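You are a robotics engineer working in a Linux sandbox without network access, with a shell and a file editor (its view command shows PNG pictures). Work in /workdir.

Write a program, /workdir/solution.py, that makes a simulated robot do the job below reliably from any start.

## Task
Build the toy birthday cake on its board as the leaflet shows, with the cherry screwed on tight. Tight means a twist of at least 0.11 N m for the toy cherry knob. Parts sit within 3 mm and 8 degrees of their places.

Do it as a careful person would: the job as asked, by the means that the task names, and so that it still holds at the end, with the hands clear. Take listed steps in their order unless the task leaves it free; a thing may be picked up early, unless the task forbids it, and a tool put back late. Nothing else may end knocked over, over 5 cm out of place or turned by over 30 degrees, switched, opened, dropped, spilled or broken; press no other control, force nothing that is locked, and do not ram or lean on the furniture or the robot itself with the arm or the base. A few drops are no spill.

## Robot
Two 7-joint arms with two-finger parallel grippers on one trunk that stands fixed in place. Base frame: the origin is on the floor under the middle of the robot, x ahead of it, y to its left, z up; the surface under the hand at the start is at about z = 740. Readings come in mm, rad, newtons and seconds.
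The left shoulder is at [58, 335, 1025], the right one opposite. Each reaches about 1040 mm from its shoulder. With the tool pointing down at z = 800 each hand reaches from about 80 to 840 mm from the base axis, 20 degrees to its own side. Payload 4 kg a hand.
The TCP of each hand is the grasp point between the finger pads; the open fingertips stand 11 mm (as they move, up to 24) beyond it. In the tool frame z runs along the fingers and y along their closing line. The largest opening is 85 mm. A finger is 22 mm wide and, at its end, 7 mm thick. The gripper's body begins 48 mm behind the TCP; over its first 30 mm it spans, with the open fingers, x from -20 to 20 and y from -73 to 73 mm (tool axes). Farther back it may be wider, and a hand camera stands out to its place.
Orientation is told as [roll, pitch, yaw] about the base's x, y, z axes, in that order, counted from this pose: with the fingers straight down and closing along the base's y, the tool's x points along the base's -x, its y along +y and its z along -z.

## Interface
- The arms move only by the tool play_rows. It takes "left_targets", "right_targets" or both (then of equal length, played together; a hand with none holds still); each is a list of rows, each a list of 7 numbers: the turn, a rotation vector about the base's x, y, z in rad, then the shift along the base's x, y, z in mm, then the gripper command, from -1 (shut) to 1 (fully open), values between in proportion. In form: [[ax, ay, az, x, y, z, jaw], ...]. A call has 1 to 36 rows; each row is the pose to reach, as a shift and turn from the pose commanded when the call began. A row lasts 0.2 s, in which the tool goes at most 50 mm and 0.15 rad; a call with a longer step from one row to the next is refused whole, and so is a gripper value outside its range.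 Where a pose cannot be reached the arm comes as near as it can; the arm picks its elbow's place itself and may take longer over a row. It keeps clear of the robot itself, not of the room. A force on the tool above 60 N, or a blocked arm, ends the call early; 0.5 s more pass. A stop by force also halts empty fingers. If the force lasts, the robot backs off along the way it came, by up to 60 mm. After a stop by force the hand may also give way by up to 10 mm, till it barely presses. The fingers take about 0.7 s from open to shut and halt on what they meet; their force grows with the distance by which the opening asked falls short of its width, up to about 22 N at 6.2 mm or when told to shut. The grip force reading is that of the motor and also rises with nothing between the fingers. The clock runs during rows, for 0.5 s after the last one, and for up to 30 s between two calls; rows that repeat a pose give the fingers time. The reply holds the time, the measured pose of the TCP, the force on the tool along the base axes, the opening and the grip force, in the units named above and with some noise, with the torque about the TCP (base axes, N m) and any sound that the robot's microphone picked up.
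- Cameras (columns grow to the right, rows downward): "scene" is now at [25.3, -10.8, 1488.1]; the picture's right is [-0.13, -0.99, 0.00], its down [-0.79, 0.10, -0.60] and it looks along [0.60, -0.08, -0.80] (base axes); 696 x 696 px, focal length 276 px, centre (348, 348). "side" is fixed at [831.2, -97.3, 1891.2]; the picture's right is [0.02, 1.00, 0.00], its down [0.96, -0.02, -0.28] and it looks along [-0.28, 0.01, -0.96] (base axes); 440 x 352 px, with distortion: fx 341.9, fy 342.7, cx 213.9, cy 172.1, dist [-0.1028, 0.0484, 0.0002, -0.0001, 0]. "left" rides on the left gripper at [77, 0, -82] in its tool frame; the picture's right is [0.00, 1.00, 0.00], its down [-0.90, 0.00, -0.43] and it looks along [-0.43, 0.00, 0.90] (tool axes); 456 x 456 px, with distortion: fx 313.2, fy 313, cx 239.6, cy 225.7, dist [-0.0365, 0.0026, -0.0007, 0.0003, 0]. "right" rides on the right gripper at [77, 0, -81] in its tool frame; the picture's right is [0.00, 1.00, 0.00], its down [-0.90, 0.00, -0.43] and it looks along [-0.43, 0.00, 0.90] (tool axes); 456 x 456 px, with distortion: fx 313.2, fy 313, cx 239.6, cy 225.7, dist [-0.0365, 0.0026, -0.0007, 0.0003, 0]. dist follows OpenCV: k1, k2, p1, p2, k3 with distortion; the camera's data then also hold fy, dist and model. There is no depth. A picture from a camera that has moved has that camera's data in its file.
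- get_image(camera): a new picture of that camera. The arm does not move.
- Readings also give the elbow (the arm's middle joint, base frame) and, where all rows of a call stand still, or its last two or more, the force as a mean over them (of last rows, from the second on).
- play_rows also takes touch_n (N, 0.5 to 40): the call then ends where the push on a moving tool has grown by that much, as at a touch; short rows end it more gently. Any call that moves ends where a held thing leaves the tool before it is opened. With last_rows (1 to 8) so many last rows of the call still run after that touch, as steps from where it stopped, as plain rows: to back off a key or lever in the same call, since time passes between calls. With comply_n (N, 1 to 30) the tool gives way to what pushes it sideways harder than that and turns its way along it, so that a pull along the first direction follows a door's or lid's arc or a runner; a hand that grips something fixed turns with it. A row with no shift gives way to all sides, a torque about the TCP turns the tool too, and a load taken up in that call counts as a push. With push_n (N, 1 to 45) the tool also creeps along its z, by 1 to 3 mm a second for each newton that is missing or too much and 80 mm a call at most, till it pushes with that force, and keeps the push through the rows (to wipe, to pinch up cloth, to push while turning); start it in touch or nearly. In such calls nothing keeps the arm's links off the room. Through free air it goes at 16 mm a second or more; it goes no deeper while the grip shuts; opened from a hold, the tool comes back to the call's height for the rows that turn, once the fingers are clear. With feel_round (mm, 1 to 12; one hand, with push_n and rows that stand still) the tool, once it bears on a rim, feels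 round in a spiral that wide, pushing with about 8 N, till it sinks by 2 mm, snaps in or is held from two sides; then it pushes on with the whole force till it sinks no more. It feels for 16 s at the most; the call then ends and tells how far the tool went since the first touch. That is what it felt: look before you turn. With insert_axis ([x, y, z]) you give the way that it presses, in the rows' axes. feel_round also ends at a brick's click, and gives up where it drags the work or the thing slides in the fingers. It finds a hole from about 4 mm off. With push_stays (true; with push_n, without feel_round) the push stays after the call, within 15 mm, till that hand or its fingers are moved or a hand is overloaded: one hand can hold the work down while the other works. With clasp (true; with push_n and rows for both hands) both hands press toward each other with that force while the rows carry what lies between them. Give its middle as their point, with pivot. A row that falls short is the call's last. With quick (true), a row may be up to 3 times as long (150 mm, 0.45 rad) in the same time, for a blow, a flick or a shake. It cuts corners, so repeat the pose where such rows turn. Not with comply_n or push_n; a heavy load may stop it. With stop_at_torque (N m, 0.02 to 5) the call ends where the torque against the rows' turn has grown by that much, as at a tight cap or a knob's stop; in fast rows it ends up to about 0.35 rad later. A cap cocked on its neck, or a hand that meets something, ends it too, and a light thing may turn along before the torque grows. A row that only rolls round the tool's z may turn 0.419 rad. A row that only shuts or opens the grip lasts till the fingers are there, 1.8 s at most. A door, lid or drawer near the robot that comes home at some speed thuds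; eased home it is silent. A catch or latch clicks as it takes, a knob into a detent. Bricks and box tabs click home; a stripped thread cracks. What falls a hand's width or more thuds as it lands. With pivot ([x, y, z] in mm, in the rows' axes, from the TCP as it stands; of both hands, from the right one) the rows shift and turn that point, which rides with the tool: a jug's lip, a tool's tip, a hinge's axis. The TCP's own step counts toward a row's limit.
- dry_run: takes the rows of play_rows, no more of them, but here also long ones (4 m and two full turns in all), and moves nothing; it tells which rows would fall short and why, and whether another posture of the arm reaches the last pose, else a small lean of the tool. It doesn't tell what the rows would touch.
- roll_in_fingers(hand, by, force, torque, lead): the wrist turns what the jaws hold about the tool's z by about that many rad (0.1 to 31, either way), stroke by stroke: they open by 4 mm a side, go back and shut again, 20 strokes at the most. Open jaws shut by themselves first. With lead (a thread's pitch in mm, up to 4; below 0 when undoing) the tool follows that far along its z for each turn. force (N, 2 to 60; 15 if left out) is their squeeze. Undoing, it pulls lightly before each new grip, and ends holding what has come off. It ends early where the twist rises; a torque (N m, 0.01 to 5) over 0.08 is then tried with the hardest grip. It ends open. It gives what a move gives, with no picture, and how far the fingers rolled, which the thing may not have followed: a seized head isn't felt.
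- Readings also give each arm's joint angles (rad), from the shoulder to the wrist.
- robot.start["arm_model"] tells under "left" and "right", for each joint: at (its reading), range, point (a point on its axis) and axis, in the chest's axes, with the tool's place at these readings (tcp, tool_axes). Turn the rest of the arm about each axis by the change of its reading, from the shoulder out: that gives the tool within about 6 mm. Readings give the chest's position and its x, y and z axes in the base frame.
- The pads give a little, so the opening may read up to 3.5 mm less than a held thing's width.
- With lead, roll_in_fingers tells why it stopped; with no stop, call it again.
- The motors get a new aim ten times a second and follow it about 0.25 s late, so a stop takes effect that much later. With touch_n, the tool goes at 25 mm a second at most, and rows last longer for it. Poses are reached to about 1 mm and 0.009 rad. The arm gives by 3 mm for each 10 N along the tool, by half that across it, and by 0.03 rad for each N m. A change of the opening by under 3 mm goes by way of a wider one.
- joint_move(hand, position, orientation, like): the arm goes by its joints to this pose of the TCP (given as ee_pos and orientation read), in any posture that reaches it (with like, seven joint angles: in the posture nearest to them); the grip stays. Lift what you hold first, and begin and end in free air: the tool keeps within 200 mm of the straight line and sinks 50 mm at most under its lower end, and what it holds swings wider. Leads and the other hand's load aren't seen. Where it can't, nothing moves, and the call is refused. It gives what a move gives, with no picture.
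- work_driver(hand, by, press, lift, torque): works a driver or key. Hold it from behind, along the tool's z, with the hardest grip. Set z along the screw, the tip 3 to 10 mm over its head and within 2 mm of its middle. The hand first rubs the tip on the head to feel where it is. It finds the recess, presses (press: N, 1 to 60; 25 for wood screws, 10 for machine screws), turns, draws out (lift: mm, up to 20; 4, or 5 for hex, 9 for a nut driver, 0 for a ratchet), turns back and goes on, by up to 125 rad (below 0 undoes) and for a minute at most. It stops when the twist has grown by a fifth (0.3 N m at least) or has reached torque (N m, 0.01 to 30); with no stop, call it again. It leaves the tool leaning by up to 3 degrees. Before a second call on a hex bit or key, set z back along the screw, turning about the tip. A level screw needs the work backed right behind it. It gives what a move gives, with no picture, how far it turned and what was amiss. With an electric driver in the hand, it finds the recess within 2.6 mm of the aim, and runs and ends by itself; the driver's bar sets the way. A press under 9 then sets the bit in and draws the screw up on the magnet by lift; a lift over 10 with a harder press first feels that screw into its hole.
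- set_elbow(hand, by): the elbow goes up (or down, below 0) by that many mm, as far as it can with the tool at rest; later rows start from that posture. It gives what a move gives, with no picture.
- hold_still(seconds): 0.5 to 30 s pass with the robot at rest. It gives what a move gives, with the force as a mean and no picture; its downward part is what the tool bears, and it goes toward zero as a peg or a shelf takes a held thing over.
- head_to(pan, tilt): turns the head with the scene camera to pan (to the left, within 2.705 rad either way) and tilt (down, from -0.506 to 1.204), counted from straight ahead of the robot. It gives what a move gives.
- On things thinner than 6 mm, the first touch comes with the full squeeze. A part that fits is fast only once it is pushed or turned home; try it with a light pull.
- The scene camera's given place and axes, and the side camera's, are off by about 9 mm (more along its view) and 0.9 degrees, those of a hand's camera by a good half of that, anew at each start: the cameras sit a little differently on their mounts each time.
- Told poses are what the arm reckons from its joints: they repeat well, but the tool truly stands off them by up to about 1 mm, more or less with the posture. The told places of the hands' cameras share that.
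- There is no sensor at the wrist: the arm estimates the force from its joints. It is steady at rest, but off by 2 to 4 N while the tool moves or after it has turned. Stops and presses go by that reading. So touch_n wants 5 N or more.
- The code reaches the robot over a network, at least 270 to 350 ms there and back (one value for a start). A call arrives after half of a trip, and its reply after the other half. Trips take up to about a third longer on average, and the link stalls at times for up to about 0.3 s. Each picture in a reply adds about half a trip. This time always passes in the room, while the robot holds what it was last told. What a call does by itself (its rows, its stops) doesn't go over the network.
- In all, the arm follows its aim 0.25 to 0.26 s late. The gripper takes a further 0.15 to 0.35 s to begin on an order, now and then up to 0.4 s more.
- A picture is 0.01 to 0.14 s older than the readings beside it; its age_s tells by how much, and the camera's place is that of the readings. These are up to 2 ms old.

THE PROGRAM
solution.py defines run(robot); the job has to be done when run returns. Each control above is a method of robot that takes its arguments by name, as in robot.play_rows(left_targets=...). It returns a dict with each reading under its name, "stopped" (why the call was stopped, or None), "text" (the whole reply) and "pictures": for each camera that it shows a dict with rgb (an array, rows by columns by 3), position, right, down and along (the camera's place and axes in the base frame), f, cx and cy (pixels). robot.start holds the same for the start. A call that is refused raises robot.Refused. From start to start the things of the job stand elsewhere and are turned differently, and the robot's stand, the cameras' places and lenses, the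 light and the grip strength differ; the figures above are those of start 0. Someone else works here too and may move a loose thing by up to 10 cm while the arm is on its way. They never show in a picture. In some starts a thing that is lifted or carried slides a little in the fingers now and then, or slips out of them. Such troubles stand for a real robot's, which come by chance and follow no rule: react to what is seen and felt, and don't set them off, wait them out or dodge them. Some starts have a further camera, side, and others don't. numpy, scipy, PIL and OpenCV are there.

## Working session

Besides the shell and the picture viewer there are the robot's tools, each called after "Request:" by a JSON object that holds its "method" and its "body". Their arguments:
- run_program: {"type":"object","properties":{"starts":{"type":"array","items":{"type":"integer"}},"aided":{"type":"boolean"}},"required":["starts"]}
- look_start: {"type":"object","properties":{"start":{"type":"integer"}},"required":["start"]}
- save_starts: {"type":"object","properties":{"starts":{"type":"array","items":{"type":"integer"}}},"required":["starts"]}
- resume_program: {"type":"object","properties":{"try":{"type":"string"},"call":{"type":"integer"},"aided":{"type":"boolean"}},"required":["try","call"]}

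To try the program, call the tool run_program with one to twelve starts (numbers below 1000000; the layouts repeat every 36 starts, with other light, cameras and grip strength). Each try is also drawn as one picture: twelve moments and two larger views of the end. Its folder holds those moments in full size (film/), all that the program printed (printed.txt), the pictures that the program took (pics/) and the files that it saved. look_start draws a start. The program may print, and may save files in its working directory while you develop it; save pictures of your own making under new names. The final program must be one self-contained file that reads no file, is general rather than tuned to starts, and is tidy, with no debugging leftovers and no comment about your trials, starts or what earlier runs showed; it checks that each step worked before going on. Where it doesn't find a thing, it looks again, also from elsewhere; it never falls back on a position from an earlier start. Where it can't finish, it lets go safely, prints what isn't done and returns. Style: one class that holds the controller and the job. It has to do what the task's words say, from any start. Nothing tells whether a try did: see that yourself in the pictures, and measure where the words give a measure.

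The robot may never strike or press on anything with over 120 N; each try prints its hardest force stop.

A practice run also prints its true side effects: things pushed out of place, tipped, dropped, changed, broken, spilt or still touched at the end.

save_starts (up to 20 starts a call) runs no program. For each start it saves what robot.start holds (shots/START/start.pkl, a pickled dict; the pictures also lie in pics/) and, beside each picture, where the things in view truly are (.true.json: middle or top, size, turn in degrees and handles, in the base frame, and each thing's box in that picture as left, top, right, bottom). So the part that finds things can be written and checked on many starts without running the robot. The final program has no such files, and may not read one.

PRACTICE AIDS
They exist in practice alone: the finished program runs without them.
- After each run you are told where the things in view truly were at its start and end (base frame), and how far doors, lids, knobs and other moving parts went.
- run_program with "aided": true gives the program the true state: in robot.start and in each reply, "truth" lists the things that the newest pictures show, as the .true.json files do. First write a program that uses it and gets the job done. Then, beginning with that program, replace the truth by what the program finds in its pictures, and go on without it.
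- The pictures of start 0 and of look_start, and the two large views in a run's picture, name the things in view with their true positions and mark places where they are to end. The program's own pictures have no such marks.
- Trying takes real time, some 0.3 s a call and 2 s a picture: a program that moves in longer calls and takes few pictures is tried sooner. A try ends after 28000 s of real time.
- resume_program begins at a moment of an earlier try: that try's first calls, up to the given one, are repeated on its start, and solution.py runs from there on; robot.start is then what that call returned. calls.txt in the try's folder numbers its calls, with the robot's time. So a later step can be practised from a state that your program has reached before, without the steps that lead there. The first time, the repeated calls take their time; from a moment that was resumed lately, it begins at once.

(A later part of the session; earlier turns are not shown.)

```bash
        arrived = self.play(hand, glide(hand, self.aim[hand], path[0], 25) + path)
        astray = wrap(self.reading[hand + "_joint angles"] - posture(hand, path[-1]))
        if self.hold and not self.still_held():
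            return
        if not arrived or abs(astray).max() > 0.6:
            self.move(hand, self.aloft(hand, self.aim[hand], 280), 25)
            self.swing(hand, self.aloft(hand, T, 280))
        self.opening[hand] = opening or self.opening[hand]
        self.play(hand, glide(hand, self.aim[hand], T, 20) + [T] * (3 if opening else 1))

    def change_hands(self, hand):
        """Lets this hand be the only one over the table."""
        if self.working not in (None, hand):
            self.travel(self.working, PARKED[self.working])
        self.working = hand

    # ------------------------------------------------------------ looking

    def picture(self, hand):
        return view_of(self.robot.get_image(camera=hand)["pictures"][hand], self.gap(hand))

    def look(self, hand):
        return paint(mount(self.picture(hand), self.fix[hand]), self.tint[hand])

    def look_from(self, hand, T):
        self.travel(hand, within_reach(hand, T), FULL_GAP)
        return self.look(hand) if hand in self.tint else self.picture(hand)

    def known(self, *but):
        """(shape, pose) of the board and of the parts whose places are known."""
        things = [(PLATE[:1], self.board)]
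        if self.hold:
            self.hold.part.pose = self.tool(self.hold.hand) @ self.hold.pose
        return things + [(part.kind.shape, part.pose) for part in self.parts
                         if part.pose is not None and not any(part is other for other in but)]

    def obstacles(self, but=None):
        but = self.hold.part if self.hold else but
        clouds = [apply(part.pose, part.kind.cloud) for part in self.parts
                  if part.pose is not None and part is not but]
        return np.concatenate(clouds + [self.clutter, apply(self.board, BOARD_CLOUD)])

    def spot_board(self, pan):
        """The board's place, roughly, from the head: a wooden round with a bluish ring."""
        self.reading = self.robot.head_to(pan=pan, tilt=0.9)
        view = view_of(self.robot.get_image(camera="scene")["pictures"]["scene"])
        warmth = np.log((view.rgb[..., 0] + 8) / (view.rgb[..., 2] + 8))
        spots = lattice((280, 450, 0), 4) + (620, 0, self.table + BOARD_TOP)
        inner, ring, outer, beyond = (read(warmth, project(view, spots[:, None] + circle(radius, 0, 24)))
                                      for radius in (62, 82.5, 102, 135))
        fits = np.clip(np.minimum(inner, outer) - ring, -0.3, 0.3) + np.clip(outer - beyond, -0.3, 0.3)
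        return spin(30 * DEG, spots[fits.sum(1).argmax()] - BOARD_TOP * UP)

    def settle_camera(self, hand):
        """Learns from the board how a hand's camera sits and how it renders colours."""
        for pan in (0.3, -0.3, None):
            top, away = apply(self.board, BOARD_TOP * UP), bearing(hand, self.board[:3, 3])
            views = [self.look_from(hand, viewpoint(top, distance, away + yaw * DEG, tilt * DEG))
                     for distance, yaw, tilt in ((270, -60, 15), (330, 180, -25), (270, 60, 15))]
            found = calibrate([views[1], views[0], views[2]], self.board)
            log("calibrated", hand, found.support, found.board[:3, 3], yaw_of(found.board) / DEG, found.fix[:3, 3])  # dbg
            if found.support > 0.45:
                self.fix[hand], self.board, self.table = found.fix, found.board, found.board[2, 3]
                self.tint[hand] = table_tint(views, self.board)
                return [paint(view, self.tint[hand]) for view in views]
            if pan is not None:
                self.change_hands(None)
                self.board = self.spot_board(pan)
        raise RuntimeError("the board was not found")

    def scan(self, hand, shift=0):
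        """Views of a hand's half of the table."""
        for x, y, yaw, tilt, distance in SCAN:
            target = np.array([x, SIDE[hand] * (y + shift) + 0.6 * self.board[1, 3], self.table])
            yield self.look_from(hand, viewpoint(target, distance, SIDE[hand] * yaw * DEG, tilt * DEG))

    def survey(self):
        for hand in SIDE:
            self.swing(hand, PARKED[hand])
        self.board = self.spot_board(0)
        views = []
        for hand in SIDE:
            views += self.settle_camera(hand)
            views += self.scan(hand)
        self.recognise(views, lying=False)
        self.clutter, self.bare = clutter_of(
            views, self.table, self.known(), [T for shape, T in self.known() if shape is CANDLE])
        dbg_state(self)  # dbg

    def recognise(self, views, lying=True):
        """Looks in these views for all the parts whose places are not known."""
        lost = [part for part in self.parts if part.pose is None]
        for part, found in zip(lost, find_parts(views, [part.name for part in lost],
                                                self.table, self.known(), lying)):
            part.pose = found and found.pose
            log("  found", part.name, *([round(found.belief, 2), len(found.views), part.pose[:3, 3], round(lean_of(part.pose) / DEG)] if found else ["NONE"]))  # dbg

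    def lose(self, part):
        log("  LOST", part.name, part.pose[:3, 3])  # dbg
        part.last_seen, part.pose, part.placed = part.pose[:3, 3], None, False

    def overlook(self, spot, distance, turn):
        """A view of a spot, by the nearer hand, from the side given by turn."""
        hand = "left" if spot[1] > 0 else "right"
        ways = [viewpoint(spot, distance, bearing(hand, spot) + np.pi + turn, tilt * DEG)
                for tilt in (-10, -25, -40)]
        return self.look_from(hand, min(ways, key=lambda T: apart(T, within_reach(hand, T))))

    def search(self, part):
        """Looks for a part round where it was last seen, and then all over the table."""
        def looks():
            if part.last_seen is not None:
                spot = np.r_[part.last_seen[:2], self.table]
                yield [self.overlook(spot, 370, turn) for turn in (-0.9, 0.9)]
            for shift, hand in product((-70, 70), SIDE):
                yield list(self.scan(hand, shift))

        for views in looks():
            self.recognise(views)
            if part.pose is not None:
                return
        raise RuntimeError(f"a {part.name} was not found")

    def confirm(self, part, view):
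        """Checks the loose parts in a view. True if this one, and all round it, are where they were."""
        for other in self.parts:
            if other.pose is not None and not other.placed and other is not part:
                found = sighting([view], other.kind, other.pose, FIXED, self.known(other), (2,))
                if found.seen > 0.7 and found.empty > 0.6:
                    self.lose(other)
                    self.search(other)
                    return False
        others = self.known(part)
        found = max((sighting([view], part.kind, T, resting_doubt(part.kind, T), others, (5, 4, 3, 2, 2))
                     for T in (part.pose, slid(view, part.kind.shape, part.pose, 10, others)[1])),
                    key=lambda found: found.support)
        log("  confirm", view.name, "sup %.2f bel %.2f seen %.2f" % (found.support, found.belief, found.seen), (found.pose - part.pose)[:3, 3])  # dbg
        dbg_draw(view, (part.kind.shape, found.pose))  # dbg
        if found.support * (1 - found.empty) < DOUBTFUL:
            self.lose(part)
            return False
        part.pose = found.pose
        return True

    def follow_board(self, view, reach=0):
        """Updates the board's pose, and that of the parts on it. False if it isn't seen there."""
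        others = self.known()[1:]
        guess = slid(view, PLATE, self.board, reach)[1]
        found = fit([view], PLATE + PEGS, guess, doubts(1, 1, 0.15, 0, 0, 0.1), others)
        log("  board", view.name, "sup %.2f seen %.2f" % (found.support, found.seen), (found.pose - self.board)[:3, 3])  # dbg
        if found.support < 0.35:
            return False
        for part in self.parts:
            if part.placed:
                part.pose = found.pose @ inv(self.board) @ part.pose
        self.board = found.pose
        return True

    # ------------------------------------------------------------ taking a part

    def install(self, part):
        log("=====", part.name, self.reading["clock"])  # dbg
        dbg_state(self)  # dbg
        for _ in range(10):
            if part.pose is None:
                self.search(part)
            taking, stopover = self.plan(part)
            if not self.take(part, taking):
                continue
            if stopover is not None:
                self.put_aside(stopover)
            elif self.insert(part) and self.seated(part, taking.hand):
                return
        raise RuntimeError(f"a {part.name} could not be set in its place")

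    def free_spots(self, part):
        """A few spots with room round them where both hands can work."""
        spots = self.bare[(self.bare[:, 0] > 370) & (self.bare[:, 0] < 640)]
        room = cKDTree(self.obstacles(part)[:, :2]).query(spots[:, :2])[0]
        worth, chosen = np.minimum(room, 85) - 0.07 * abs(spots[:, 1]), []
        for spot in spots[np.argsort(-worth)[:400]]:
            if len(chosen) < 4 and all(norm(spot - other) > 90 for other in chosen):
                chosen.append(np.r_[spot[:2], self.table])
        return chosen

    def plan(self, part):
        """How to take a part, and where to put it for a new grasp if no one grasp will do."""
        kind, obstacles = part.kind, self.obstacles(part)
        takings = grasps(kind, part.pose, self.table, obstacles, False)
        settings = grasps(kind, self.goal(part), self.table, obstacles, True)
        plans = [(*cheapest(takings, settings), None)]
        upright = lean_of(part.pose) < 45 * DEG
        bother = 12 if upright and kind.shape in PINNED else 6
        if plans[0][0] > bother + (1 if upright else 6):
            rest = np.eye(4) if upright else nudged(part.pose, -np.r_[middle_of(kind, part.pose)[:2], self.table])
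            yaws = np.arange(0, kind.step + 1e-3 if upright else 6.28, 40 * DEG)
            for spot, yaw in product(self.free_spots(part), yaws):
                stopover = spin(yaw, spot) @ rest
                there = grasps(kind, stopover, self.table, obstacles, False)
                cost, taking = cheapest(takings, there)
                plans.append((cost + bother + cheapest(there, settings)[0], taking, stopover))
        cost, taking, stopover = min(plans, key=first)
        if taking is None or cost == np.inf:
            raise RuntimeError(f"a {part.name} lies out of reach")
        log("  plan %.1f (direct %.1f)" % (cost, plans[0][0]), taking.key[:2], round(taking.key[2] / DEG), part.pose[:3, 3], "pick %.1f" % taking.cost, "" if stopover is None else ("RELAY", stopover[:3, 3]))  # dbg
        return taking, stopover

    def hover(self, hand, T):
        """The lowest pose over T at which the jaws can open wide for a look."""
        obstacles = near(self.obstacles(), T[:3, 3], 250)
        ways = [within_reach(hand, nudged(T, lift * approach_of(T))) for lift in range(50, 160, 15)]
        return next((P for P in ways if hand_clearance(P, FULL_GAP, obstacles) > 10), ways[-1])

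    def take(self, part, taking):
        """Looks at a part afresh, grips it and lifts it. True if it is in the hand."""
        hand, width, planned = taking.hand, taking.grip.width, part.pose
        self.travel(hand, self.hover(hand, taking.tool), FULL_GAP)
        if not self.confirm(part, self.look(hand)):
            return False
        T = part.pose @ inv(planned) @ taking.tool
        T = raised(T, max(self.table + 1.5 - pad_bottom(T, width), 0))
        above = nudged(T, 50 * approach_of(T))
        self.opening[hand] = width + ROUND_PART
        self.play(hand, [self.aim[hand]] + glide(hand, self.aim[hand], above, 20))
        if self.move(hand, T, 5, touch_n=8) or norm((self.tool(hand) - T)[:3, 3]) < 2:
            self.set_jaws(hand, width - 10)
            if abs(self.gap(hand) - width + 1) < 4:
                held = inv(self.tool(hand)) @ part.pose
                held[1, 3] = (inv(T) @ part.pose)[1, 3]
                self.hold = Record(hand=hand, part=part, width=width, pose=held)
                self.play(hand, glide(hand, self.aim[hand], raised(self.aim[hand], 18), 6)
                          + glide(hand, raised(self.aim[hand], 18), raised(T, 50), 16))
                return self.still_held()
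            self.set_jaws(hand, width + ROUND_PART)
        log("  MISSED")  # dbg
        self.move(hand, above)
        return False

    def still_held(self):
        """False, and the part is given up for lost, once the jaws have closed on nothing."""
        hold = self.hold
        if hold and self.reading["stopped"]:
            self.reading = self.robot.hold_still(seconds=0.5)
        if hold and self.gap(hold.hand) < hold.width - 7:
            hold.part.pose, self.hold = self.tool(hold.hand) @ hold.pose, None
            log("  DROPPED")  # dbg
            self.lose(hold.part)
        return self.hold is not None

    def gauge_hold(self, view):
        """Updates from a view how the part sits in the fingers, where it may have slid."""
        hold = self.hold
        shape, T = hold.part.kind.shape, view.tool @ hold.pose
        grip = view.tool @ pose((0, 0, fingertip(hold.width) - 8))
        firm = fit([view], shape, T, doubts(1.5, 0.3, 0.2, 0, 0.3, 1), grip=grip)
        shifts, guesses = lattice((10, 0, 14), 0.7) @ grip[:3, :3].T, []
        for pitch in np.arange(-30, 31, 5) * DEG:
            turned = nudged(T, turn=pitch * grip[:3, 1], about=grip[:3, 3])
            fits = slide(view, outline(view, shape, turned, held=True), shifts)
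            guesses.append((fits.max(), nudged(turned, shifts[fits.argmax()])))
        starts = [firm.pose] + [guess for _, guess in sorted(guesses, key=first)[-3:]]
        slipped = max((fit([view], shape, start, doubts(3, 0.3, 3, 0, 5, 1), grip=grip) for start in starts),
                      key=lambda found: found.support)
        found = slipped if slipped.support > firm.support + 0.08 else firm
        log("  hold", *["%.2f %s %.1f" % (f.support, (inv(view.tool) @ f.pose - hold.pose)[:3, 3].round(1), turn_between(T, f.pose) @ grip[:3, 1] / DEG) for f in (firm, slipped)], "SLIPPED" * (found is slipped))  # dbg
        dbg_draw(view, (shape, found.pose), (PLATE + PEGS, self.board))  # dbg
        hold.pose = inv(view.tool) @ found.pose

    # ------------------------------------------------------------ setting a part

    def goal(self, part):
        """Where a part belongs: its seat, centred on the part that it goes onto."""
        T = self.board @ part.seat
        if part.host is not None:
            T[:2, 3] = part.host.pose[:2, 3]
        return T

    def setting(self, goal, lift):
        """(cost, tool pose) of the best way to bring the held part to a goal or to a like pose."""
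        hold, obstacles = self.hold, near(self.obstacles(), goal[:3, 3], 230)
        step = (hold.part.kind.step or 7.5 * DEG) if lean_of(goal) < 45 * DEG else 2 * np.pi
        roll = posture(hold.hand, self.aim[hold.hand])[6]
        ways = [goal @ spin(yaw) @ inv(hold.pose) for yaw in np.arange(0, 6.28, step)]
        return min(((effort(hold.hand, T, hold.width + LET_GO, lift, obstacles)
                     + 0.15 * abs(posture(hold.hand, T)[6] - roll)
                     - (apart(T, self.aim[hold.hand]) < 30 and abs(posture(hold.hand, T)[6] - roll) < 0.07)
                     + 100 * (hand_bottom(T, hold.width) < self.table + 3), T) for T in ways), key=first)

    def let_go(self):
        hand, part = self.hold.hand, self.hold.part
        part.pose, opening, self.hold = self.tool(hand) @ self.hold.pose, self.hold.width + LET_GO, None
        self.set_jaws(hand, opening)

    def put_aside(self, goal=None):
        """Sets the held part down on the table: at the goal, or else at the best free spot."""
        hand, part = self.hold.hand, self.hold.part
        goals = [goal] if goal is not None else [
            spin(yaw * DEG, spot) @ rest
            for spot in self.free_spots(part) for yaw in range(0, 360, 45) for rest in part.kind.rests]
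        (cost, T), goal = min(((self.setting(goal, 30), goal) for goal in goals), key=lambda way: way[0][0])
        self.travel(hand, raised(T, 30))
        if not self.still_held():
            return
        grasp = self.hold.pose
        self.gauge_hold(self.look(hand))
        T = T @ grasp @ inv(self.hold.pose)
        self.move(hand, raised(T, 20))
        if not self.move(hand, T, 4, touch_n=6):
            self.move(hand, raised(self.aim[hand], -min(2.5, self.aim[hand][2, 3] - T[2, 3])), 2, touching=True)
        if self.still_held():
            self.let_go()
            self.move(hand, nudged(self.aim[hand], 50 * approach_of(T)))

    def line_up(self, part):
        """Brings the held part over its place and looks. The tool pose that seats it, or None."""
        hand, lift = self.hold.hand, part.kind.entry + 18
        for _ in range(4):
            cost, T = self.setting(self.goal(part), lift)
            log("  setting %.1f" % cost)  # dbg
            if cost > 45:
                break
            if apart(T, self.aim[hand]) < 30 and norm(turn_between(T, self.aim[hand])) < 0.3:
                self.play(hand, glide(hand, self.aim[hand], raised(T, lift), 10) + [raised(T, lift)])
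            else:
                self.travel(hand, raised(T, lift))
            if not self.still_held():
                return None
            view = self.look(hand)
            self.gauge_hold(view)
            if not self.follow_board(view):
                self.travel(hand, self.aloft(hand, self.aim[hand], 300))
                self.follow_board(self.look(hand), 120)
                continue
            if part.host is not None:
                self.refit(part.host, view)
            T = self.setting(self.goal(part), lift)[1]
            if norm((raised(T, lift) - view.tool)[:3, 3]) < 6 and norm(turn_between(T, view.tool)) < 6 * DEG:
                return T
        self.put_aside()
        return None

    def refit(self, part, view):
        """Updates the pose of a part in the cake, within the play that it has there."""
        found = fit([view], part.kind.shape, part.pose, doubts(0.4, 0.4, 0, 0, 0, 1.5),
                    self.known(part), (4, 3, 2, 2))
        log("  host sup %.2f seen %.2f" % (found.support, found.seen), (found.pose - self.board @ part.seat)[:3, 3])  # dbg
        if found.support > 0.35 and apart(found.pose, self.board @ part.seat) < 2.5:
            part.pose = found.pose

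    def insert(self, part):
        """Lowers the held part into its place, backing off where it snags. True once it is let go there."""
        hand, entry = self.hold.hand, part.kind.entry
        floor = THREAD if part.kind.shape is CHERRY else 0
        for offset in [(0, 0, 0)] * 2 + list(circle(1.4, 0, 5)):
            T = self.line_up(part)
            if T is None:
                return False
            T = nudged(T, offset)
            self.move(hand, raised(T, entry + 5))
            for force in (7, 12):
                if self.move(hand, raised(T, floor + 1), 4, touch_n=force, touching=True):
                    break
            left = self.tool(hand)[2, 3] - T[2, 3] - floor
            log("  left %.1f" % left, "SNAG" * (left >= 4.5))  # dbg
            if not self.still_held():
                return False
            if left < 4.5:
                self.move(hand, raised(T, floor - 1), 2, touching=True)
                self.let_go()
                return True
            self.move(hand, raised(self.aim[hand], entry + 10 - left), 8)
        self.put_aside()
        return False

    def seated(self, part, hand):
        """Checks by a look that a part which was let go sits in its place."""
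        if part.kind.shape is CHERRY:
            self.screw(part, hand)
        above = self.hover(hand, self.aim[hand])
        self.move(hand, above)
        self.set_jaws(hand, FULL_GAP)
        view, others, goal = self.look(hand), self.known(part), self.goal(part)
        home = sighting([view], part.kind, goal, doubts(0.7, 0.7, 0.1, 0, 0, 2), others)
        free = max((sighting([view], part.kind, raised(goal, z), doubts(2, 2, 4, 4, 4, 4), others)
                    for z in (0, 6, 12)), key=lambda found: found.support)
        log("  seated", view.name, *["sup %.2f bel %.2f seen %.2f %s lean %.1f |" % (f.support, f.belief, f.seen, (f.pose - goal)[:3, 3].round(1), lean_of(f.pose) / DEG) for f in (home, free)])  # dbg
        dbg_draw(view, (part.kind.shape, home.pose))  # dbg
        astray = norm((free.pose - goal)[:3, 3]) > 3 or lean_of(free.pose) > 8 * DEG
        if astray and free.support > home.support + 0.2:
            part.pose = free.pose
        elif home.belief < 0.08:
            self.lose(part)
        else:
            part.pose, part.placed = home.pose, True
        return part.placed

    # ------------------------------------------------------------ the cherry

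    def twist(self, hand):
        self.reading = self.robot.hold_still(seconds=0.5)
        return self.reading[hand + "_ft_torque"][2]

    def screw(self, cherry, hand):
        """Turns the cherry down the stud, stroke by stroke, until it bears the twist asked for."""
        grip = cherry.kind.grips[0]
        away, height = bearing(hand, cherry.pose[:3, 3]), THREAD

        def holding(yaw, height):
            lift = height + grip.height + 1 + fingertip(grip.width)
            return tool_pose(apply(self.goal(cherry), lift * UP), away + np.pi + yaw)

        for _ in range(24):
            self.opening[hand] = grip.width + ROUND_PART
            self.play(hand, glide(hand, self.aim[hand], holding(STROKE / 2, height), 10))
            view, goal = self.look(hand), self.goal(cherry)
            found = max((fit([view], CHERRY, raised(goal, z), doubts(0.4, 0.4, 3, 0, 0, 0), grip=goal)
                         for z in (0, 3, THREAD)), key=lambda found: found.support)
            height = found.pose[2, 3] - goal[2, 3]
            log("  cherry", view.name, "sup %.2f" % found.support, (found.pose - goal)[:3, 3])  # dbg
            if found.support < DOUBTFUL:
                return
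            self.set_jaws(hand, grip.width - 10)
            turns = np.linspace(0, STROKE, 31 if height > 2 else 46)[1:]
            path = [holding(STROKE / 2 - turn, max(height - 0.4 - PITCH * turn / (2 * np.pi), -0.5))
                    for turn in turns]
            if self.play(hand, path, touching=True, stop_at_torque=0.4 if height > 2 else 0.2) and height > 2:
                self.set_jaws(hand, grip.width + ROUND_PART)
                continue
            gripped = self.twist(hand)
            self.set_jaws(hand, grip.width + ROUND_PART)
            borne = gripped - self.twist(hand)
            log("  borne %.2f" % borne)  # dbg
            if borne > 1.25 * TIGHT and height < 2:
                # The twist has turned the core to the end of its play, so both are turned back a little.
                self.set_jaws(hand, grip.width - 10)
                self.move(hand, nudged(self.aim[hand], turn=4 * DEG * UP), touching=True)
                self.set_jaws(hand, grip.width + ROUND_PART)
                self.tight = True
                return
        raise RuntimeError("the cherry did not come tight")


def run(robot):
    CakeBuilder(robot).run()
E
cat > t.py <<'E'
from ed import *
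g='a_geo.py'; f='b_vision.py'
sub(g,"from scipy.spatial.transform","from scipy.spatial import cKDTree\nfrom scipy.spatial.transform")
sub(g,"def kind(shape, colour, grips, step, entry, rests=()):","def kind(shape, colour, grips, step, entry, rests=(), most_tilt=61):")
sub(g,"cloud=cloud_of(shape), height","most_tilt=most_tilt * DEG, cloud=cloud_of(shape), height")
sub(g,"[grip(30, 3)], 0, 12)","[grip(30, 3)], 0, 12, most_tilt=1)")
sub(g,"SLICE = slice_shape()\n","BOARD_CLOUD = cloud_of(PLATE + PEGS + [rim(100, BOARD_TOP), rim(BOARD_RADIUS, 5)])\nSLICE = slice_shape()\n")
sub(g,"RACK_FLOOR, RACK_TOP","THREAD, PITCH = 6.8, 1.2\nTIGHT = 0.11\nRACK_FLOOR, RACK_TOP")
sub(g,"FULL_GAP = 85.2\n","FULL_GAP = 85.2\nROUND_PART, LET_GO = 14.0, 9.0\nSTROKE = 225 * DEG\n")
sub(g,"def viewpoint(",'''PARKED = {hand: tool_pose((330, 450 * side, 1050), np.pi) for hand, side in SIDE.items()}
# The views of the left half of the table: x and y looked at, the tool's yaw and tilt, the distance.
SCAN = [(730, 300, 70, 5, 400), (480, 100, 130, -15, 400), (750, 170, 180, -25, 410),
        (740, 430, 200, -25, 410), (480, 380, 200, -10, 410)]


def viewpoint(''')
sub('d_job.py',"kind.shape in PINNED","kind.entry == PIN")
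sub(f,"found.kind, found.belief, shares = kind, 0.0, []","found.kind, found.belief, found.empty, shares = kind, 0.0, 0.0, []")
sub(f,"        empty, coloured, clear = np","        found.empty, coloured, clear = np")
sub(f,"        found.belief = found.support * (1 - empty) * min(1, coloured / 0.6) ** 0.4 * min(1, clear / 0.35)","        found.likeness = found.support * (1 - found.empty) * min(1, coloured / 0.6) ** 0.4\n        found.belief = found.likeness * min(1, clear / 0.35)")
sub(f,"found.kind, found.belief, found.empty, shares = kind, 0.0, 0.0, []","found.kind, shares = kind, []\n    found.belief = found.likeness = found.empty = 0.0")
sub(f,"DOUBTFUL = 0.3\n","DOUBTFUL = 0.3\nFIXED = doubts(0, 0, 0, 0, 0, 0)\n")
fn(f,'find_board','')
sub(f,'''    unknown = ~view.hand
    for shape, T in others:
        unknown &= ~grown(silhouette(view, shape, T), 2)
''','''    unknown = ~view.hand & ~grown(covered_by(view, others), 2)
''')
sub(f,"def hidden(",'''def covered_by(view, things):
    return np.any([silhouette(view, shape, T) for shape, T in things], 0)


def hidden(''')
sub('d_job.py','home.belief < 0.08','home.likeness < 0.08'); sub('d_job.py','(f.support, f.belief, f.seen, (f.pose - goal)','(f.support, f.likeness, f.seen, (f.pose - goal)')
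sub('d_job.py','''        return view_of(self.robot.get_image(camera=hand)["pictures"][hand], self.gap(hand))
''','''        return dbg_view(self, hand)  # dbg
        return view_of(self.robot.get_image(camera=hand)["pictures"][hand], self.gap(hand))
''')
E
python3 t.py
cat > dbg.py <<'E'


import pickle as _pickle, time as _time
np.set_printoptions(suppress=True, precision=1, linewidth=200)
_D = Record(log=None, n=0, states=0, t=_time.time())
def log(*a):
    if _D.log is None: _D.log = open('log.txt', 'w')
    print(*a, file=_D.log, flush=True)
def dbg_move(s, hand, n, options):
    r = s.reading; aim, tool = s.aim[hand], s.tool(hand)
    extra = [x for x in r['text'].split('\n') if not x.startswith(('left_', 'right_', 'clock', 'chest', 'head', 'left joints', 'right joints'))]
    log('      .', r['clock'], hand[0], n, aim[:3, 3], 'e', (tool - aim)[:3, 3], 'F', np.array(r[hand + '_ft_force']), 'Tz', r[hand + '_ft_torque'][2], 'gap', r[hand + '_finger_gap'], *options.values(), *['>> ' + x[:150] for x in extra])
def dbg_view(s, hand):
    p = s.robot.get_image(camera=hand)["pictures"][hand]
    v = view_of(p, s.gap(hand)); _D.n += 1; v.name = 'p%d' % _D.n
    log('      pic', v.name, hand, s.gap(hand))
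    return v
def dbg_draw(v, *items):
    im = cv2.resize((255 * (np.clip(v.tone ** 2 - 10, 0, 255) / 255) ** .7).astype('u1')[..., ::-1], None, fx=2, fy=2, interpolation=cv2.INTER_CUBIC)
    for sh, T in items:
        for p in outline(v, sh, T, held=True).pixels: cv2.circle(im, tuple(int(x) for x in (p + .5) * 2), 2, (0, 255, 0), -1)
    cv2.imwrite(v.name + '.jpg', im)
def dbg_state(s):
    _D.states += 1
    log('      state', _D.states, 'wall %d cpu %d' % (_time.time() - _D.t, _time.process_time()))
    idx = lambda p: [i for i, q in enumerate(s.parts) if q is p][0]
    d = {k: v for k, v in vars(s).items() if k not in ('robot', 'reading', 'parts', 'hold')}
    d['parts'] = [(p.pose, p.placed) for p in s.parts]; d['clock'] = s.reading['clock']
    _D.all = getattr(_D, 'all', []) + [_pickle.loads(_pickle.dumps(d))]
    for o in _D.all[1:]: o['clutter'], o['bare'] = _D.all[0]['clutter'], _D.all[0]['bare']
    _pickle.dump(_D.all, open('states.pkl', 'wb'))
E
cat > build.sh <<'E'
#!/bin/bash
cd /workdir
if [ "$1" = final ]; then cat src/*.py | grep -v '# dbg$' > solution.py; else cat src/*.py dbg.py > solution.py; fi
python3 -c "import solution" && wc -l solution.py
E
chmod +x build.sh; ./build.sh; cat > t.py <<'E'
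from dev import *
for h in SIDE:
  for by in (-150,0,150):
    out=[]
    for x,y,yaw,tilt,d in SCAN:
        T=viewpoint(np.array([x,SIDE[h]*y+.6*by,740]),d,SIDE[h]*yaw*DEG,tilt*DEG); W=within_reach(h,T); out.append('%.1f/%d/z%d'%(strain(h,W),apart(T,W),W[2,3]))
    b=np.array([620+50*(by==0),by,770])
    for d,yaw,tilt in ((270, -60, 15), (330, 180, -25), (270, 60, 15)):
        T=viewpoint(b,d,bearing(h,b)+yaw*DEG,tilt*DEG); W=within_reach(h,T); out.append('%.1f/%d/z%d'%(strain(h,W),apart(T,W),W[2,3]))
    print(h,by,*out)
rng=np.random.default_rng(0); worst=0; bad=0;n=0
for i in range(3000):
    h=['left','right'][i%2]; A,B=[tool_pose((rng.uniform(350,850),SIDE[h]*rng.uniform(-150,550),rng.uniform(800,1000)),rng.uniform(0,6.28),rng.uniform(-.9,.9)) for _ in 'ab']
    if strain(h,A)+strain(h,B)<9:
        P=[A]+glide(h,A,B,30); n+=1; worst=max(worst,max(norm(turn_between(a,b)) for a,b in zip(P,P[1:]))); q=np.array([posture(h,p) for p in P]); bad+=abs(np.diff(q[:,6])).max()>1; assert abs(P[-1]-B).max()<1e-6
print(n,worst,bad)
E
python3 t.py
```

```text
left 1 [-0.    0.    2.14]; left 2 [-0.    0.    1.14]; left 3 [-0.    0.    0.14]; left 4 [-0.    0.   -0.86]; left 5 [-0.    0.   -1.86]; 
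right 1 [ 0.   -0.   -2.14]; right 2 [ 0.   -0.   -1.14]; right 3 [ 0.   -0.   -0.14]; right 4 [ 0.   -0.    0.86]; right 5 [ 0.   -0.    1.86]; 
1454 solution.py
left -150 1.1/6/z1009 0.0/0/z1034 0.0/0/z1043 0.0/0/z1043 0.0/0/z1041 0.1/0/z916 0.0/0/z993 0.1/0/z916
left 0 0.2/0/z1009 0.0/0/z1034 0.0/0/z1043 0.0/0/z1043 0.0/0/z1041 0.0/0/z916 0.0/0/z993 0.0/0/z916
left 150 0.0/0/z1009 0.0/0/z1034 0.0/0/z1043 0.0/0/z1043 0.0/0/z1041 0.0/0/z916 0.0/0/z993 0.0/0/z916
right -150 0.0/0/z1009 0.0/0/z1034 0.0/0/z1043 0.0/0/z1043 0.0/0/z1041 0.0/0/z916 0.0/0/z993 0.0/0/z916
right 0 0.2/0/z1009 0.0/0/z1034 0.0/0/z1043 0.0/0/z1043 0.0/0/z1041 0.0/0/z916 0.0/0/z993 0.0/0/z916
right 150 1.1/6/z1009 0.0/0/z1034 0.0/0/z1043 0.0/0/z1043 0.0/0/z1041 0.1/0/z916 0.0/0/z993 0.1/0/z916
1088 0.1347829149906362 1
```

```bash
cd /workdir && cat build.sh && wc -l src/*.py dbg.py && cat src/a_geo.py
```

```text
#!/bin/bash
cd /workdir
if [ "$1" = final ]; then cat src/*.py | grep -v '# dbg$' > solution.py; else cat src/*.py dbg.py > solution.py; fi
python3 -c "import solution" && wc -l solution.py
  336 src/a_geo.py
  400 src/b_vision.py
  122 src/c_plan.py
  565 src/d_job.py
   31 dbg.py
 1454 total
"""Builds the toy birthday cake on its board, in the leaflet's order.

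Lengths are in mm and angles in rad. A pose is a 4 x 4 matrix in the base frame. A part's own
frame has its origin at the foot of its axis (of its hole, for a slice) and its z upward.
"""
from itertools import product
from operator import itemgetter
from types import SimpleNamespace as Record

import cv2
import numpy as np
from numpy.linalg import inv, norm
from scipy import ndimage
from scipy.optimize import linear_sum_assignment
from scipy.spatial import cKDTree
from scipy.spatial.transform import Rotation
from scipy.special import expit

DEG = np.pi / 180
UP = np.array([0.0, 0.0, 1.0])
first = itemgetter(0)


# ---------------------------------------------------------------- poses

def unit(v):
    return v / np.maximum(norm(v, axis=-1, keepdims=True), 1e-12)


def wrap(angle, period=2 * np.pi):
    return (angle + period / 2) % period - period / 2


def pose(shift=(0, 0, 0), turn=(0, 0, 0)):
    T = np.eye(4)
    T[:3, :3] = cv2.Rodrigues(np.array(turn, float))[0]
    T[:3, 3] = shift
    return T


def spin(yaw, shift=(0, 0, 0)):
    return pose(shift, (0, 0, yaw))


def nudged(T, shift=(0, 0, 0), turn=(0, 0, 0), about=None):
    """T turned about a point (its origin if none is given) and shifted, in base axes."""
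    about = T[:3, 3] if about is None else about
    return pose(about + shift, turn) @ pose(-about) @ T


def raised(T, height):
    return nudged(T, height * UP)


def apply(T, points):
    return np.asarray(points) @ T[:3, :3].T + T[:3, 3]


def turn_between(A, B):
    return Rotation.from_matrix(B[:3, :3] @ A[:3, :3].T).as_rotvec()


def yaw_of(T):
    return np.arctan2(T[1, 0] - T[0, 1], T[0, 0] + T[1, 1])


def lean_of(T):
    return np.arccos(np.clip(T[2, 2], -1, 1))


def apart(A, B):
    """The level distance between two poses."""
    return norm(A[:2, 3] - B[:2, 3])


# ---------------------------------------------------------------- shapes

def circle(radius, z, count=32, at=(0, 0)):
    a = np.arange(count) * 2 * np.pi / count
    return np.c_[at[0] + radius * np.cos(a), at[1] + radius * np.sin(a), np.full(count, z)]


def solid(rings, creases=()):
    """A convex body through a stack of rings, with points along its edges.

    The rings named in creases show as edges even inside the silhouette.
    """
    def flat(*arrays):
        return np.concatenate([a.reshape(-1, 3) for a in arrays])

    corners = np.array(rings, float)
    following = np.roll(corners, -1, 1)
    sides = unit(np.cross(following[1:] - corners[:-1], corners[1:] - following[:-1]))
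    lid = np.broadcast_to(UP, corners[:1].shape)
    faces = np.concatenate([-lid if len(sides) else lid, sides, lid])
    crease = np.zeros(corners.shape[:2], bool)
    crease[list(creases)] = True
    first = flat(corners, corners[:-1])
    along = flat(following, corners[1:]) - first
    counts = np.maximum(1, np.round(norm(along, axis=1) / 2)).astype(int)
    edge = np.repeat(np.arange(len(first)), counts)
    share = (np.arange(len(edge)) - (np.cumsum(counts) - counts)[edge] + 0.5) / counts[edge]
    normals = flat(sides, -UP, UP)
    return Record(
        corners=flat(corners), points=first[edge] + share[:, None] * along[edge],
        steps=(along / counts[:, None])[edge], normals=normals, opaque=len(sides) > 0,
        offsets=(normals * flat(corners[:-1], corners[0, 0], corners[-1, 0])).sum(1),
        faces=np.stack([flat(faces[:-1], sides), flat(faces[1:], np.roll(sides, 1, 1))])[:, edge],
        crease=np.r_[crease.ravel(), np.zeros(sides.size // 3, bool)][edge])


def lathe(profile, creases=(), count=32, at=(0, 0)):
    return solid([circle(radius, z, count, at) for radius, z in profile], creases)


def rim(radius, z, count=24):
    """A circle on an upper face, such as the mouth of a hole."""
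    return lathe([(radius, z)], [0], count)


PEG_CIRCLE = 53.0
BOARD_TOP = 30.0
BOARD_RADIUS = 115.0
TIER = 36.0
PIN = 14.0
STUD_TOP = 106.0
THREAD, PITCH = 6.8, 1.2
TIGHT = 0.11
RACK_FLOOR, RACK_TOP = 6.0, 22.0
SLOTS = [spin(k * 60 * DEG) @ pose((PEG_CIRCLE, 0, BOARD_TOP)) for k in range(6)]


def slice_shape():
    arc = np.linspace(-29.4, 29.4, 13) * DEG
    plan = np.r_[[[26.6, 14.4], [26.6, -14.4]], 76.3 * np.c_[np.cos(arc), np.sin(arc)]]
    rings = [np.c_[plan - [PEG_CIRCLE, 0], np.full(len(plan), z)] for z in (0, TIER)]
    return [solid(rings, [1]), rim(5, TIER)]


def disc_shape(height):
    return [lathe([(27, 0), (28, 1), (28, height - 1.5), (26.5, height)], count=60), rim(8, height)]


def pad_shape(inner, outer, tip):
    return solid([[[-w, inner, z], [w, inner, z], [w, outer, z], [-w, outer, z]]
                  for w, z in ((11, tip - 34), (11, tip - 4.6), (9.65, tip - 1.35), (6.4, tip))])


CORE = [solid([apply(spin(30 * DEG), circle(28.9, z, 6)) for z in (0, TIER)], [1]),
        lathe([(7, TIER), (7, 92), (5, 94)], count=24),
        lathe([(4, 94), (4, 104.7), (2.7, STUD_TOP)], count=20)]
CHERRY = [lathe([(10, 0), (13.1, 5), (14.9, 12), (13.6, 19), (9.9, 24), (6, 25)], count=40),
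          lathe([(1.3, 25), (1.3, 32)], count=8)]
BERRY = [lathe([(10, PIN), (11, 15.7), (11.3, 21), (10.1, 29), (7.3, 36), (4.7, 40), (1.5, 42.2)]),
         lathe([(3, 0), (3.9, 1), (3.9, PIN)], count=16)]
CANDLE = [lathe([(6.5, PIN), (6.5, 56)], count=24),
          lathe([(2, 56), (4.5, 61.6), (0.5, 74.5)], count=16)]
PLATE = [lathe([(BOARD_RADIUS, 14.3), (BOARD_RADIUS, 26.5), (111, 30.3)], [2], 120),
         rim(77.55, 33, 120), rim(87.25, 33.4, 120)]
PEGS = [lathe([(3.9, BOARD_TOP), (3.9, 40.3), (2.4, 41.8)], count=16, at=slot[:2, 3])
        for slot in SLOTS]


def kind(shape, colour, grips, step, entry, rests=(), most_tilt=61):
    """What is known of a sort of part.

    step: the turn after which it is alike again (0 if round); entry: how far it slides home;
    rests: the poses in which it can lie on the table, besides upright.
    """
    corners = np.concatenate([s.corners for s in shape])
    rests = [np.eye(4)] + [raised(T, -apply(T, corners)[:, 2].min()) for T in rests]
    return Record(shape=shape, colour=colour, grips=grips, step=step * DEG, entry=entry, rests=rests,
                  most_tilt=most_tilt * DEG, cloud=cloud_of(shape), height=corners[:, 2].max(),
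                  radius=norm(corners[:, :2], axis=1).max(),
                  middle=np.array([0, 0, np.mean(shape[0].corners[[0, -1], 2])]))


def grip(width, height, cost=0.0, line=None, at=(0, 0), places=True):
    """A way to hold a part, in the part's frame.

    height: of the fingertips; line: the direction in which they close (any, if none is given);
    at: the point between them; places: whether the part can be set into the cake so.
    """
    return Record(width=width, height=height, cost=cost, line=line, at=at, places=places)


def fallen(degrees):
    return pose(turn=(0, degrees * DEG, 0))


def cloud_of(shape, spacing=5.0):
    """Points spread over a shape, for telling how near the hand comes to it."""
    points = np.concatenate([s.corners for s in shape] + [s.points for s in shape] + [np.zeros((1, 3))])
    return points[np.unique(np.round(points / spacing), axis=0, return_index=True)[1]]


BOARD_CLOUD = cloud_of(PLATE + PEGS + [rim(100, BOARD_TOP), rim(BOARD_RADIUS, 5)])
SLICE = slice_shape()
SLICE_GRIPS = [grip(50, 14, line=0), grip(50, 21, 0.5, line=0),
               grip(65, 12, 1.5, 120 * DEG, (-2.8, -9.35), False),
               grip(65, 12, 1.5, 60 * DEG, (-2.8, 9.35), False)]
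SLICE_RESTS = [pose(turn=(-side * 90 * DEG, 0, 0)) @ spin(-side * 30 * DEG) for side in (1, -1)]
KINDS = {
    "chocolate slice": kind(SLICE, "brown", SLICE_GRIPS, 360, 12, SLICE_RESTS),
    "pink slice": kind(SLICE, "pink", SLICE_GRIPS, 360, TIER, SLICE_RESTS),
    "core": kind(CORE, "white", [grip(14, 62)], 60, TIER, [fallen(90)]),
    "sponge disc": kind(disc_shape(14), "yellow", [grip(56, 3), grip(56, 6, 0.5)], 0, 70),
    "jam disc": kind(disc_shape(9), "red", [grip(56, 1.5)], 0, 56),
    "cream disc": kind(disc_shape(9), "white", [grip(56, 1.5)], 0, 47),
    "icing disc": kind(disc_shape(12), "pink", [grip(56, 2)], 0, 24),
    "cherry": kind(CHERRY, "red", [grip(30, 3)], 0, 12, most_tilt=1),
    "berry": kind(BERRY, "red", [grip(22, 16)], 0, PIN, [fallen(103)]),
    "candle": kind(CANDLE, "blue", [grip(13, 32), grip(13, 42, 0.5)], 0, PIN, [fallen(90)]),
}


# ---------------------------------------------------------------- the arms and hands

SIDE = {"left": 1, "right": -1}
DOWNWARD = np.diag([-1.0, 1.0, -1.0, 1.0])
UPPER_ARM, FOREARM, WRIST_TO_TCP = 420.8, 314.3, 309.5
REACH = 727.0
WORK_X, WORK_Y = (240, 1000), 700
FULL_GAP = 85.2
ROUND_PART, LET_GO = 14.0, 9.0
STROKE = 225 * DEG
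MOUNT = pose((77, 0, -81.8), (0, -0.4447, 0)) @ spin(90 * DEG)


def tool_pose(position, yaw, tilt=0.0):
    """The tool pointing down, then leant about its closing line (above 0: the camera sinks)."""
    return spin(yaw, position) @ pose(turn=(0, -tilt, 0)) @ DOWNWARD


PARKED = {hand: tool_pose((330, 450 * side, 1050), np.pi) for hand, side in SIDE.items()}
# The views of the left half of the table: x and y looked at, the tool's yaw and tilt, the distance.
SCAN = [(730, 300, 70, 5, 400), (480, 100, 130, -15, 400), (750, 170, 180, -25, 410),
        (740, 430, 200, -25, 410), (480, 380, 200, -10, 410)]


def viewpoint(target, distance, yaw, tilt):
    """The tool pose at which its camera looks at the target from that far."""
    T = tool_pose((0, 0, 0), yaw, tilt)
    return nudged(T, target - apply(T @ MOUNT, (0, 0, distance)))


def wrist_of(hand, T):
    """From the shoulder to the wrist."""
    return T[:3, 3] - WRIST_TO_TCP * T[:3, 2] - (60, 330 * SIDE[hand], 1025)


def bearing(hand, point):
    return np.arctan2(point[1] - 330 * SIDE[hand], point[0] - 60)


def posture(hand, T):
    """The joint angles, nearly, that give this tool pose with the elbow straight up."""
    wrist = wrist_of(hand, T)
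    length, swing = norm(wrist), np.arctan2(wrist[1], wrist[0])
    bend = (length ** 2 - UPPER_ARM ** 2 - FOREARM ** 2) / (2 * UPPER_ARM * FOREARM)
    elbow = np.arccos(np.clip(bend, -1, 1))
    lift = np.arccos(wrist[2] / length) - np.arctan2(FOREARM * np.sin(elbow),
                                                     UPPER_ARM + FOREARM * np.cos(elbow))
    M = pose(turn=(0, -lift - elbow, 0)) @ spin(-swing) @ T
    side = SIDE[hand]
    return np.array([-side * swing, lift, 0, elbow, side * np.arctan2(M[1, 2], M[0, 2]),
                     lean_of(M), side * np.arctan2(-M[2, 1], M[2, 0])])


def strain(hand, T):
    """0 for an easy pose, rising toward the arm's limits, and infinite beyond them."""
    q = posture(hand, T)
    used = np.array([(norm(wrist_of(hand, T)) - REACH) / 40, (q[3] - 2.4) / 0.2,
                     (abs(q[4]) - 1.5) / 0.5, (0.25 - q[5]) / 0.25, (q[5] - 1.95) / 0.2,
                     (abs(q[6]) - 2.9) / 0.3]) + 1
    return np.inf if used.max() > 1 else float((np.maximum(used, 0) ** 2).sum())


def within_reach(hand, T):
    """T, drawn level toward the shoulder as far as the arm's length asks."""
    wrist = wrist_of(hand, T)
    excess = norm(wrist[:2]) - np.sqrt(max(REACH ** 2 - wrist[2] ** 2, 0)) + 0.01
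    return nudged(T, -max(excess, 0) * unit(wrist * (1, 1, 0)))


def fingertip(gap):
    """How far the fingertips stand beyond the TCP at this opening."""
    return np.interp(gap, (0, 21, 42, 53, 64, 75, FULL_GAP), (24.4, 24.4, 22.5, 20.7, 18.3, 15.1, 11.35))


def pads(gap):
    half, tip = gap / 2 + 0.2, fingertip(gap)
    return [pad_shape(half, half + 6.65, tip), pad_shape(-half - 6.65, -half, tip)]


def hand_boxes(gap):
    """Boxes round the hand's y > 0 half, from the pad back to the wrist and the cameras."""
    y, tip = gap / 2, fingertip(gap)
    return np.array([
        [(-11, y, tip - 38), (11, y + 7, tip)],
        [(-8, y + 6, tip - 32), (8, y + 16, tip - 5)],
        [(-20, y + 1, tip - 42), (20, y + 24, tip - 29)],
        [(-20, min(y, 25), tip - 62), (20, min(y + 45, 75), tip - 40)],
        [(-20, 0, -100), (20, 75, -48)],
        [(-45, 0, -330), (45, 45, -78)],
        [(20, 0, -125), (100, 24, -66)],
        [(20, 0, -210), (85, 50, -135)]], float)


def finger_shapes(gap):
    """The corners of what a hand camera sees of its own hand."""
    boxes = hand_boxes(gap)[:5]
    boxes[2:, :, 0] *= np.array([0.7, 0.85, 1])[:, None]
    boxes[4, 1, 2] -= 7
    return [Record(corners=np.array(list(product(*box.T))) * (1, side, 1))
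            for box in boxes for side in (1, -1)]


def hand_clearance(T, gap, points):
    """The least distance from the hand to the points; below 0 where one is inside it."""
    local = apply(inv(T), points)
    local[:, 1] = abs(local[:, 1])
    local = local[(local[:, 0] > -70) & (local[:, 0] < 125) & (local[:, 1] < 100) & (local[:, 2] < 50)]
    if not len(local):
        return 25.0
    boxes = hand_boxes(gap)
    beyond = np.maximum(boxes[:, None, 0] - local, local - boxes[:, None, 1])
    return min(25.0, (norm(np.maximum(beyond, 0), axis=2) + np.minimum(beyond.max(2), 0)).min())


def hand_bottom(T, gap):
    """The height of the hand's lowest point behind the fingers."""
    corners = [c for low, high in hand_boxes(gap)[2:] for c in product(*zip(low, high))]
    return apply(T, np.r_[corners, np.multiply(corners, (1, -1, 1))])[:, 2].min()
```

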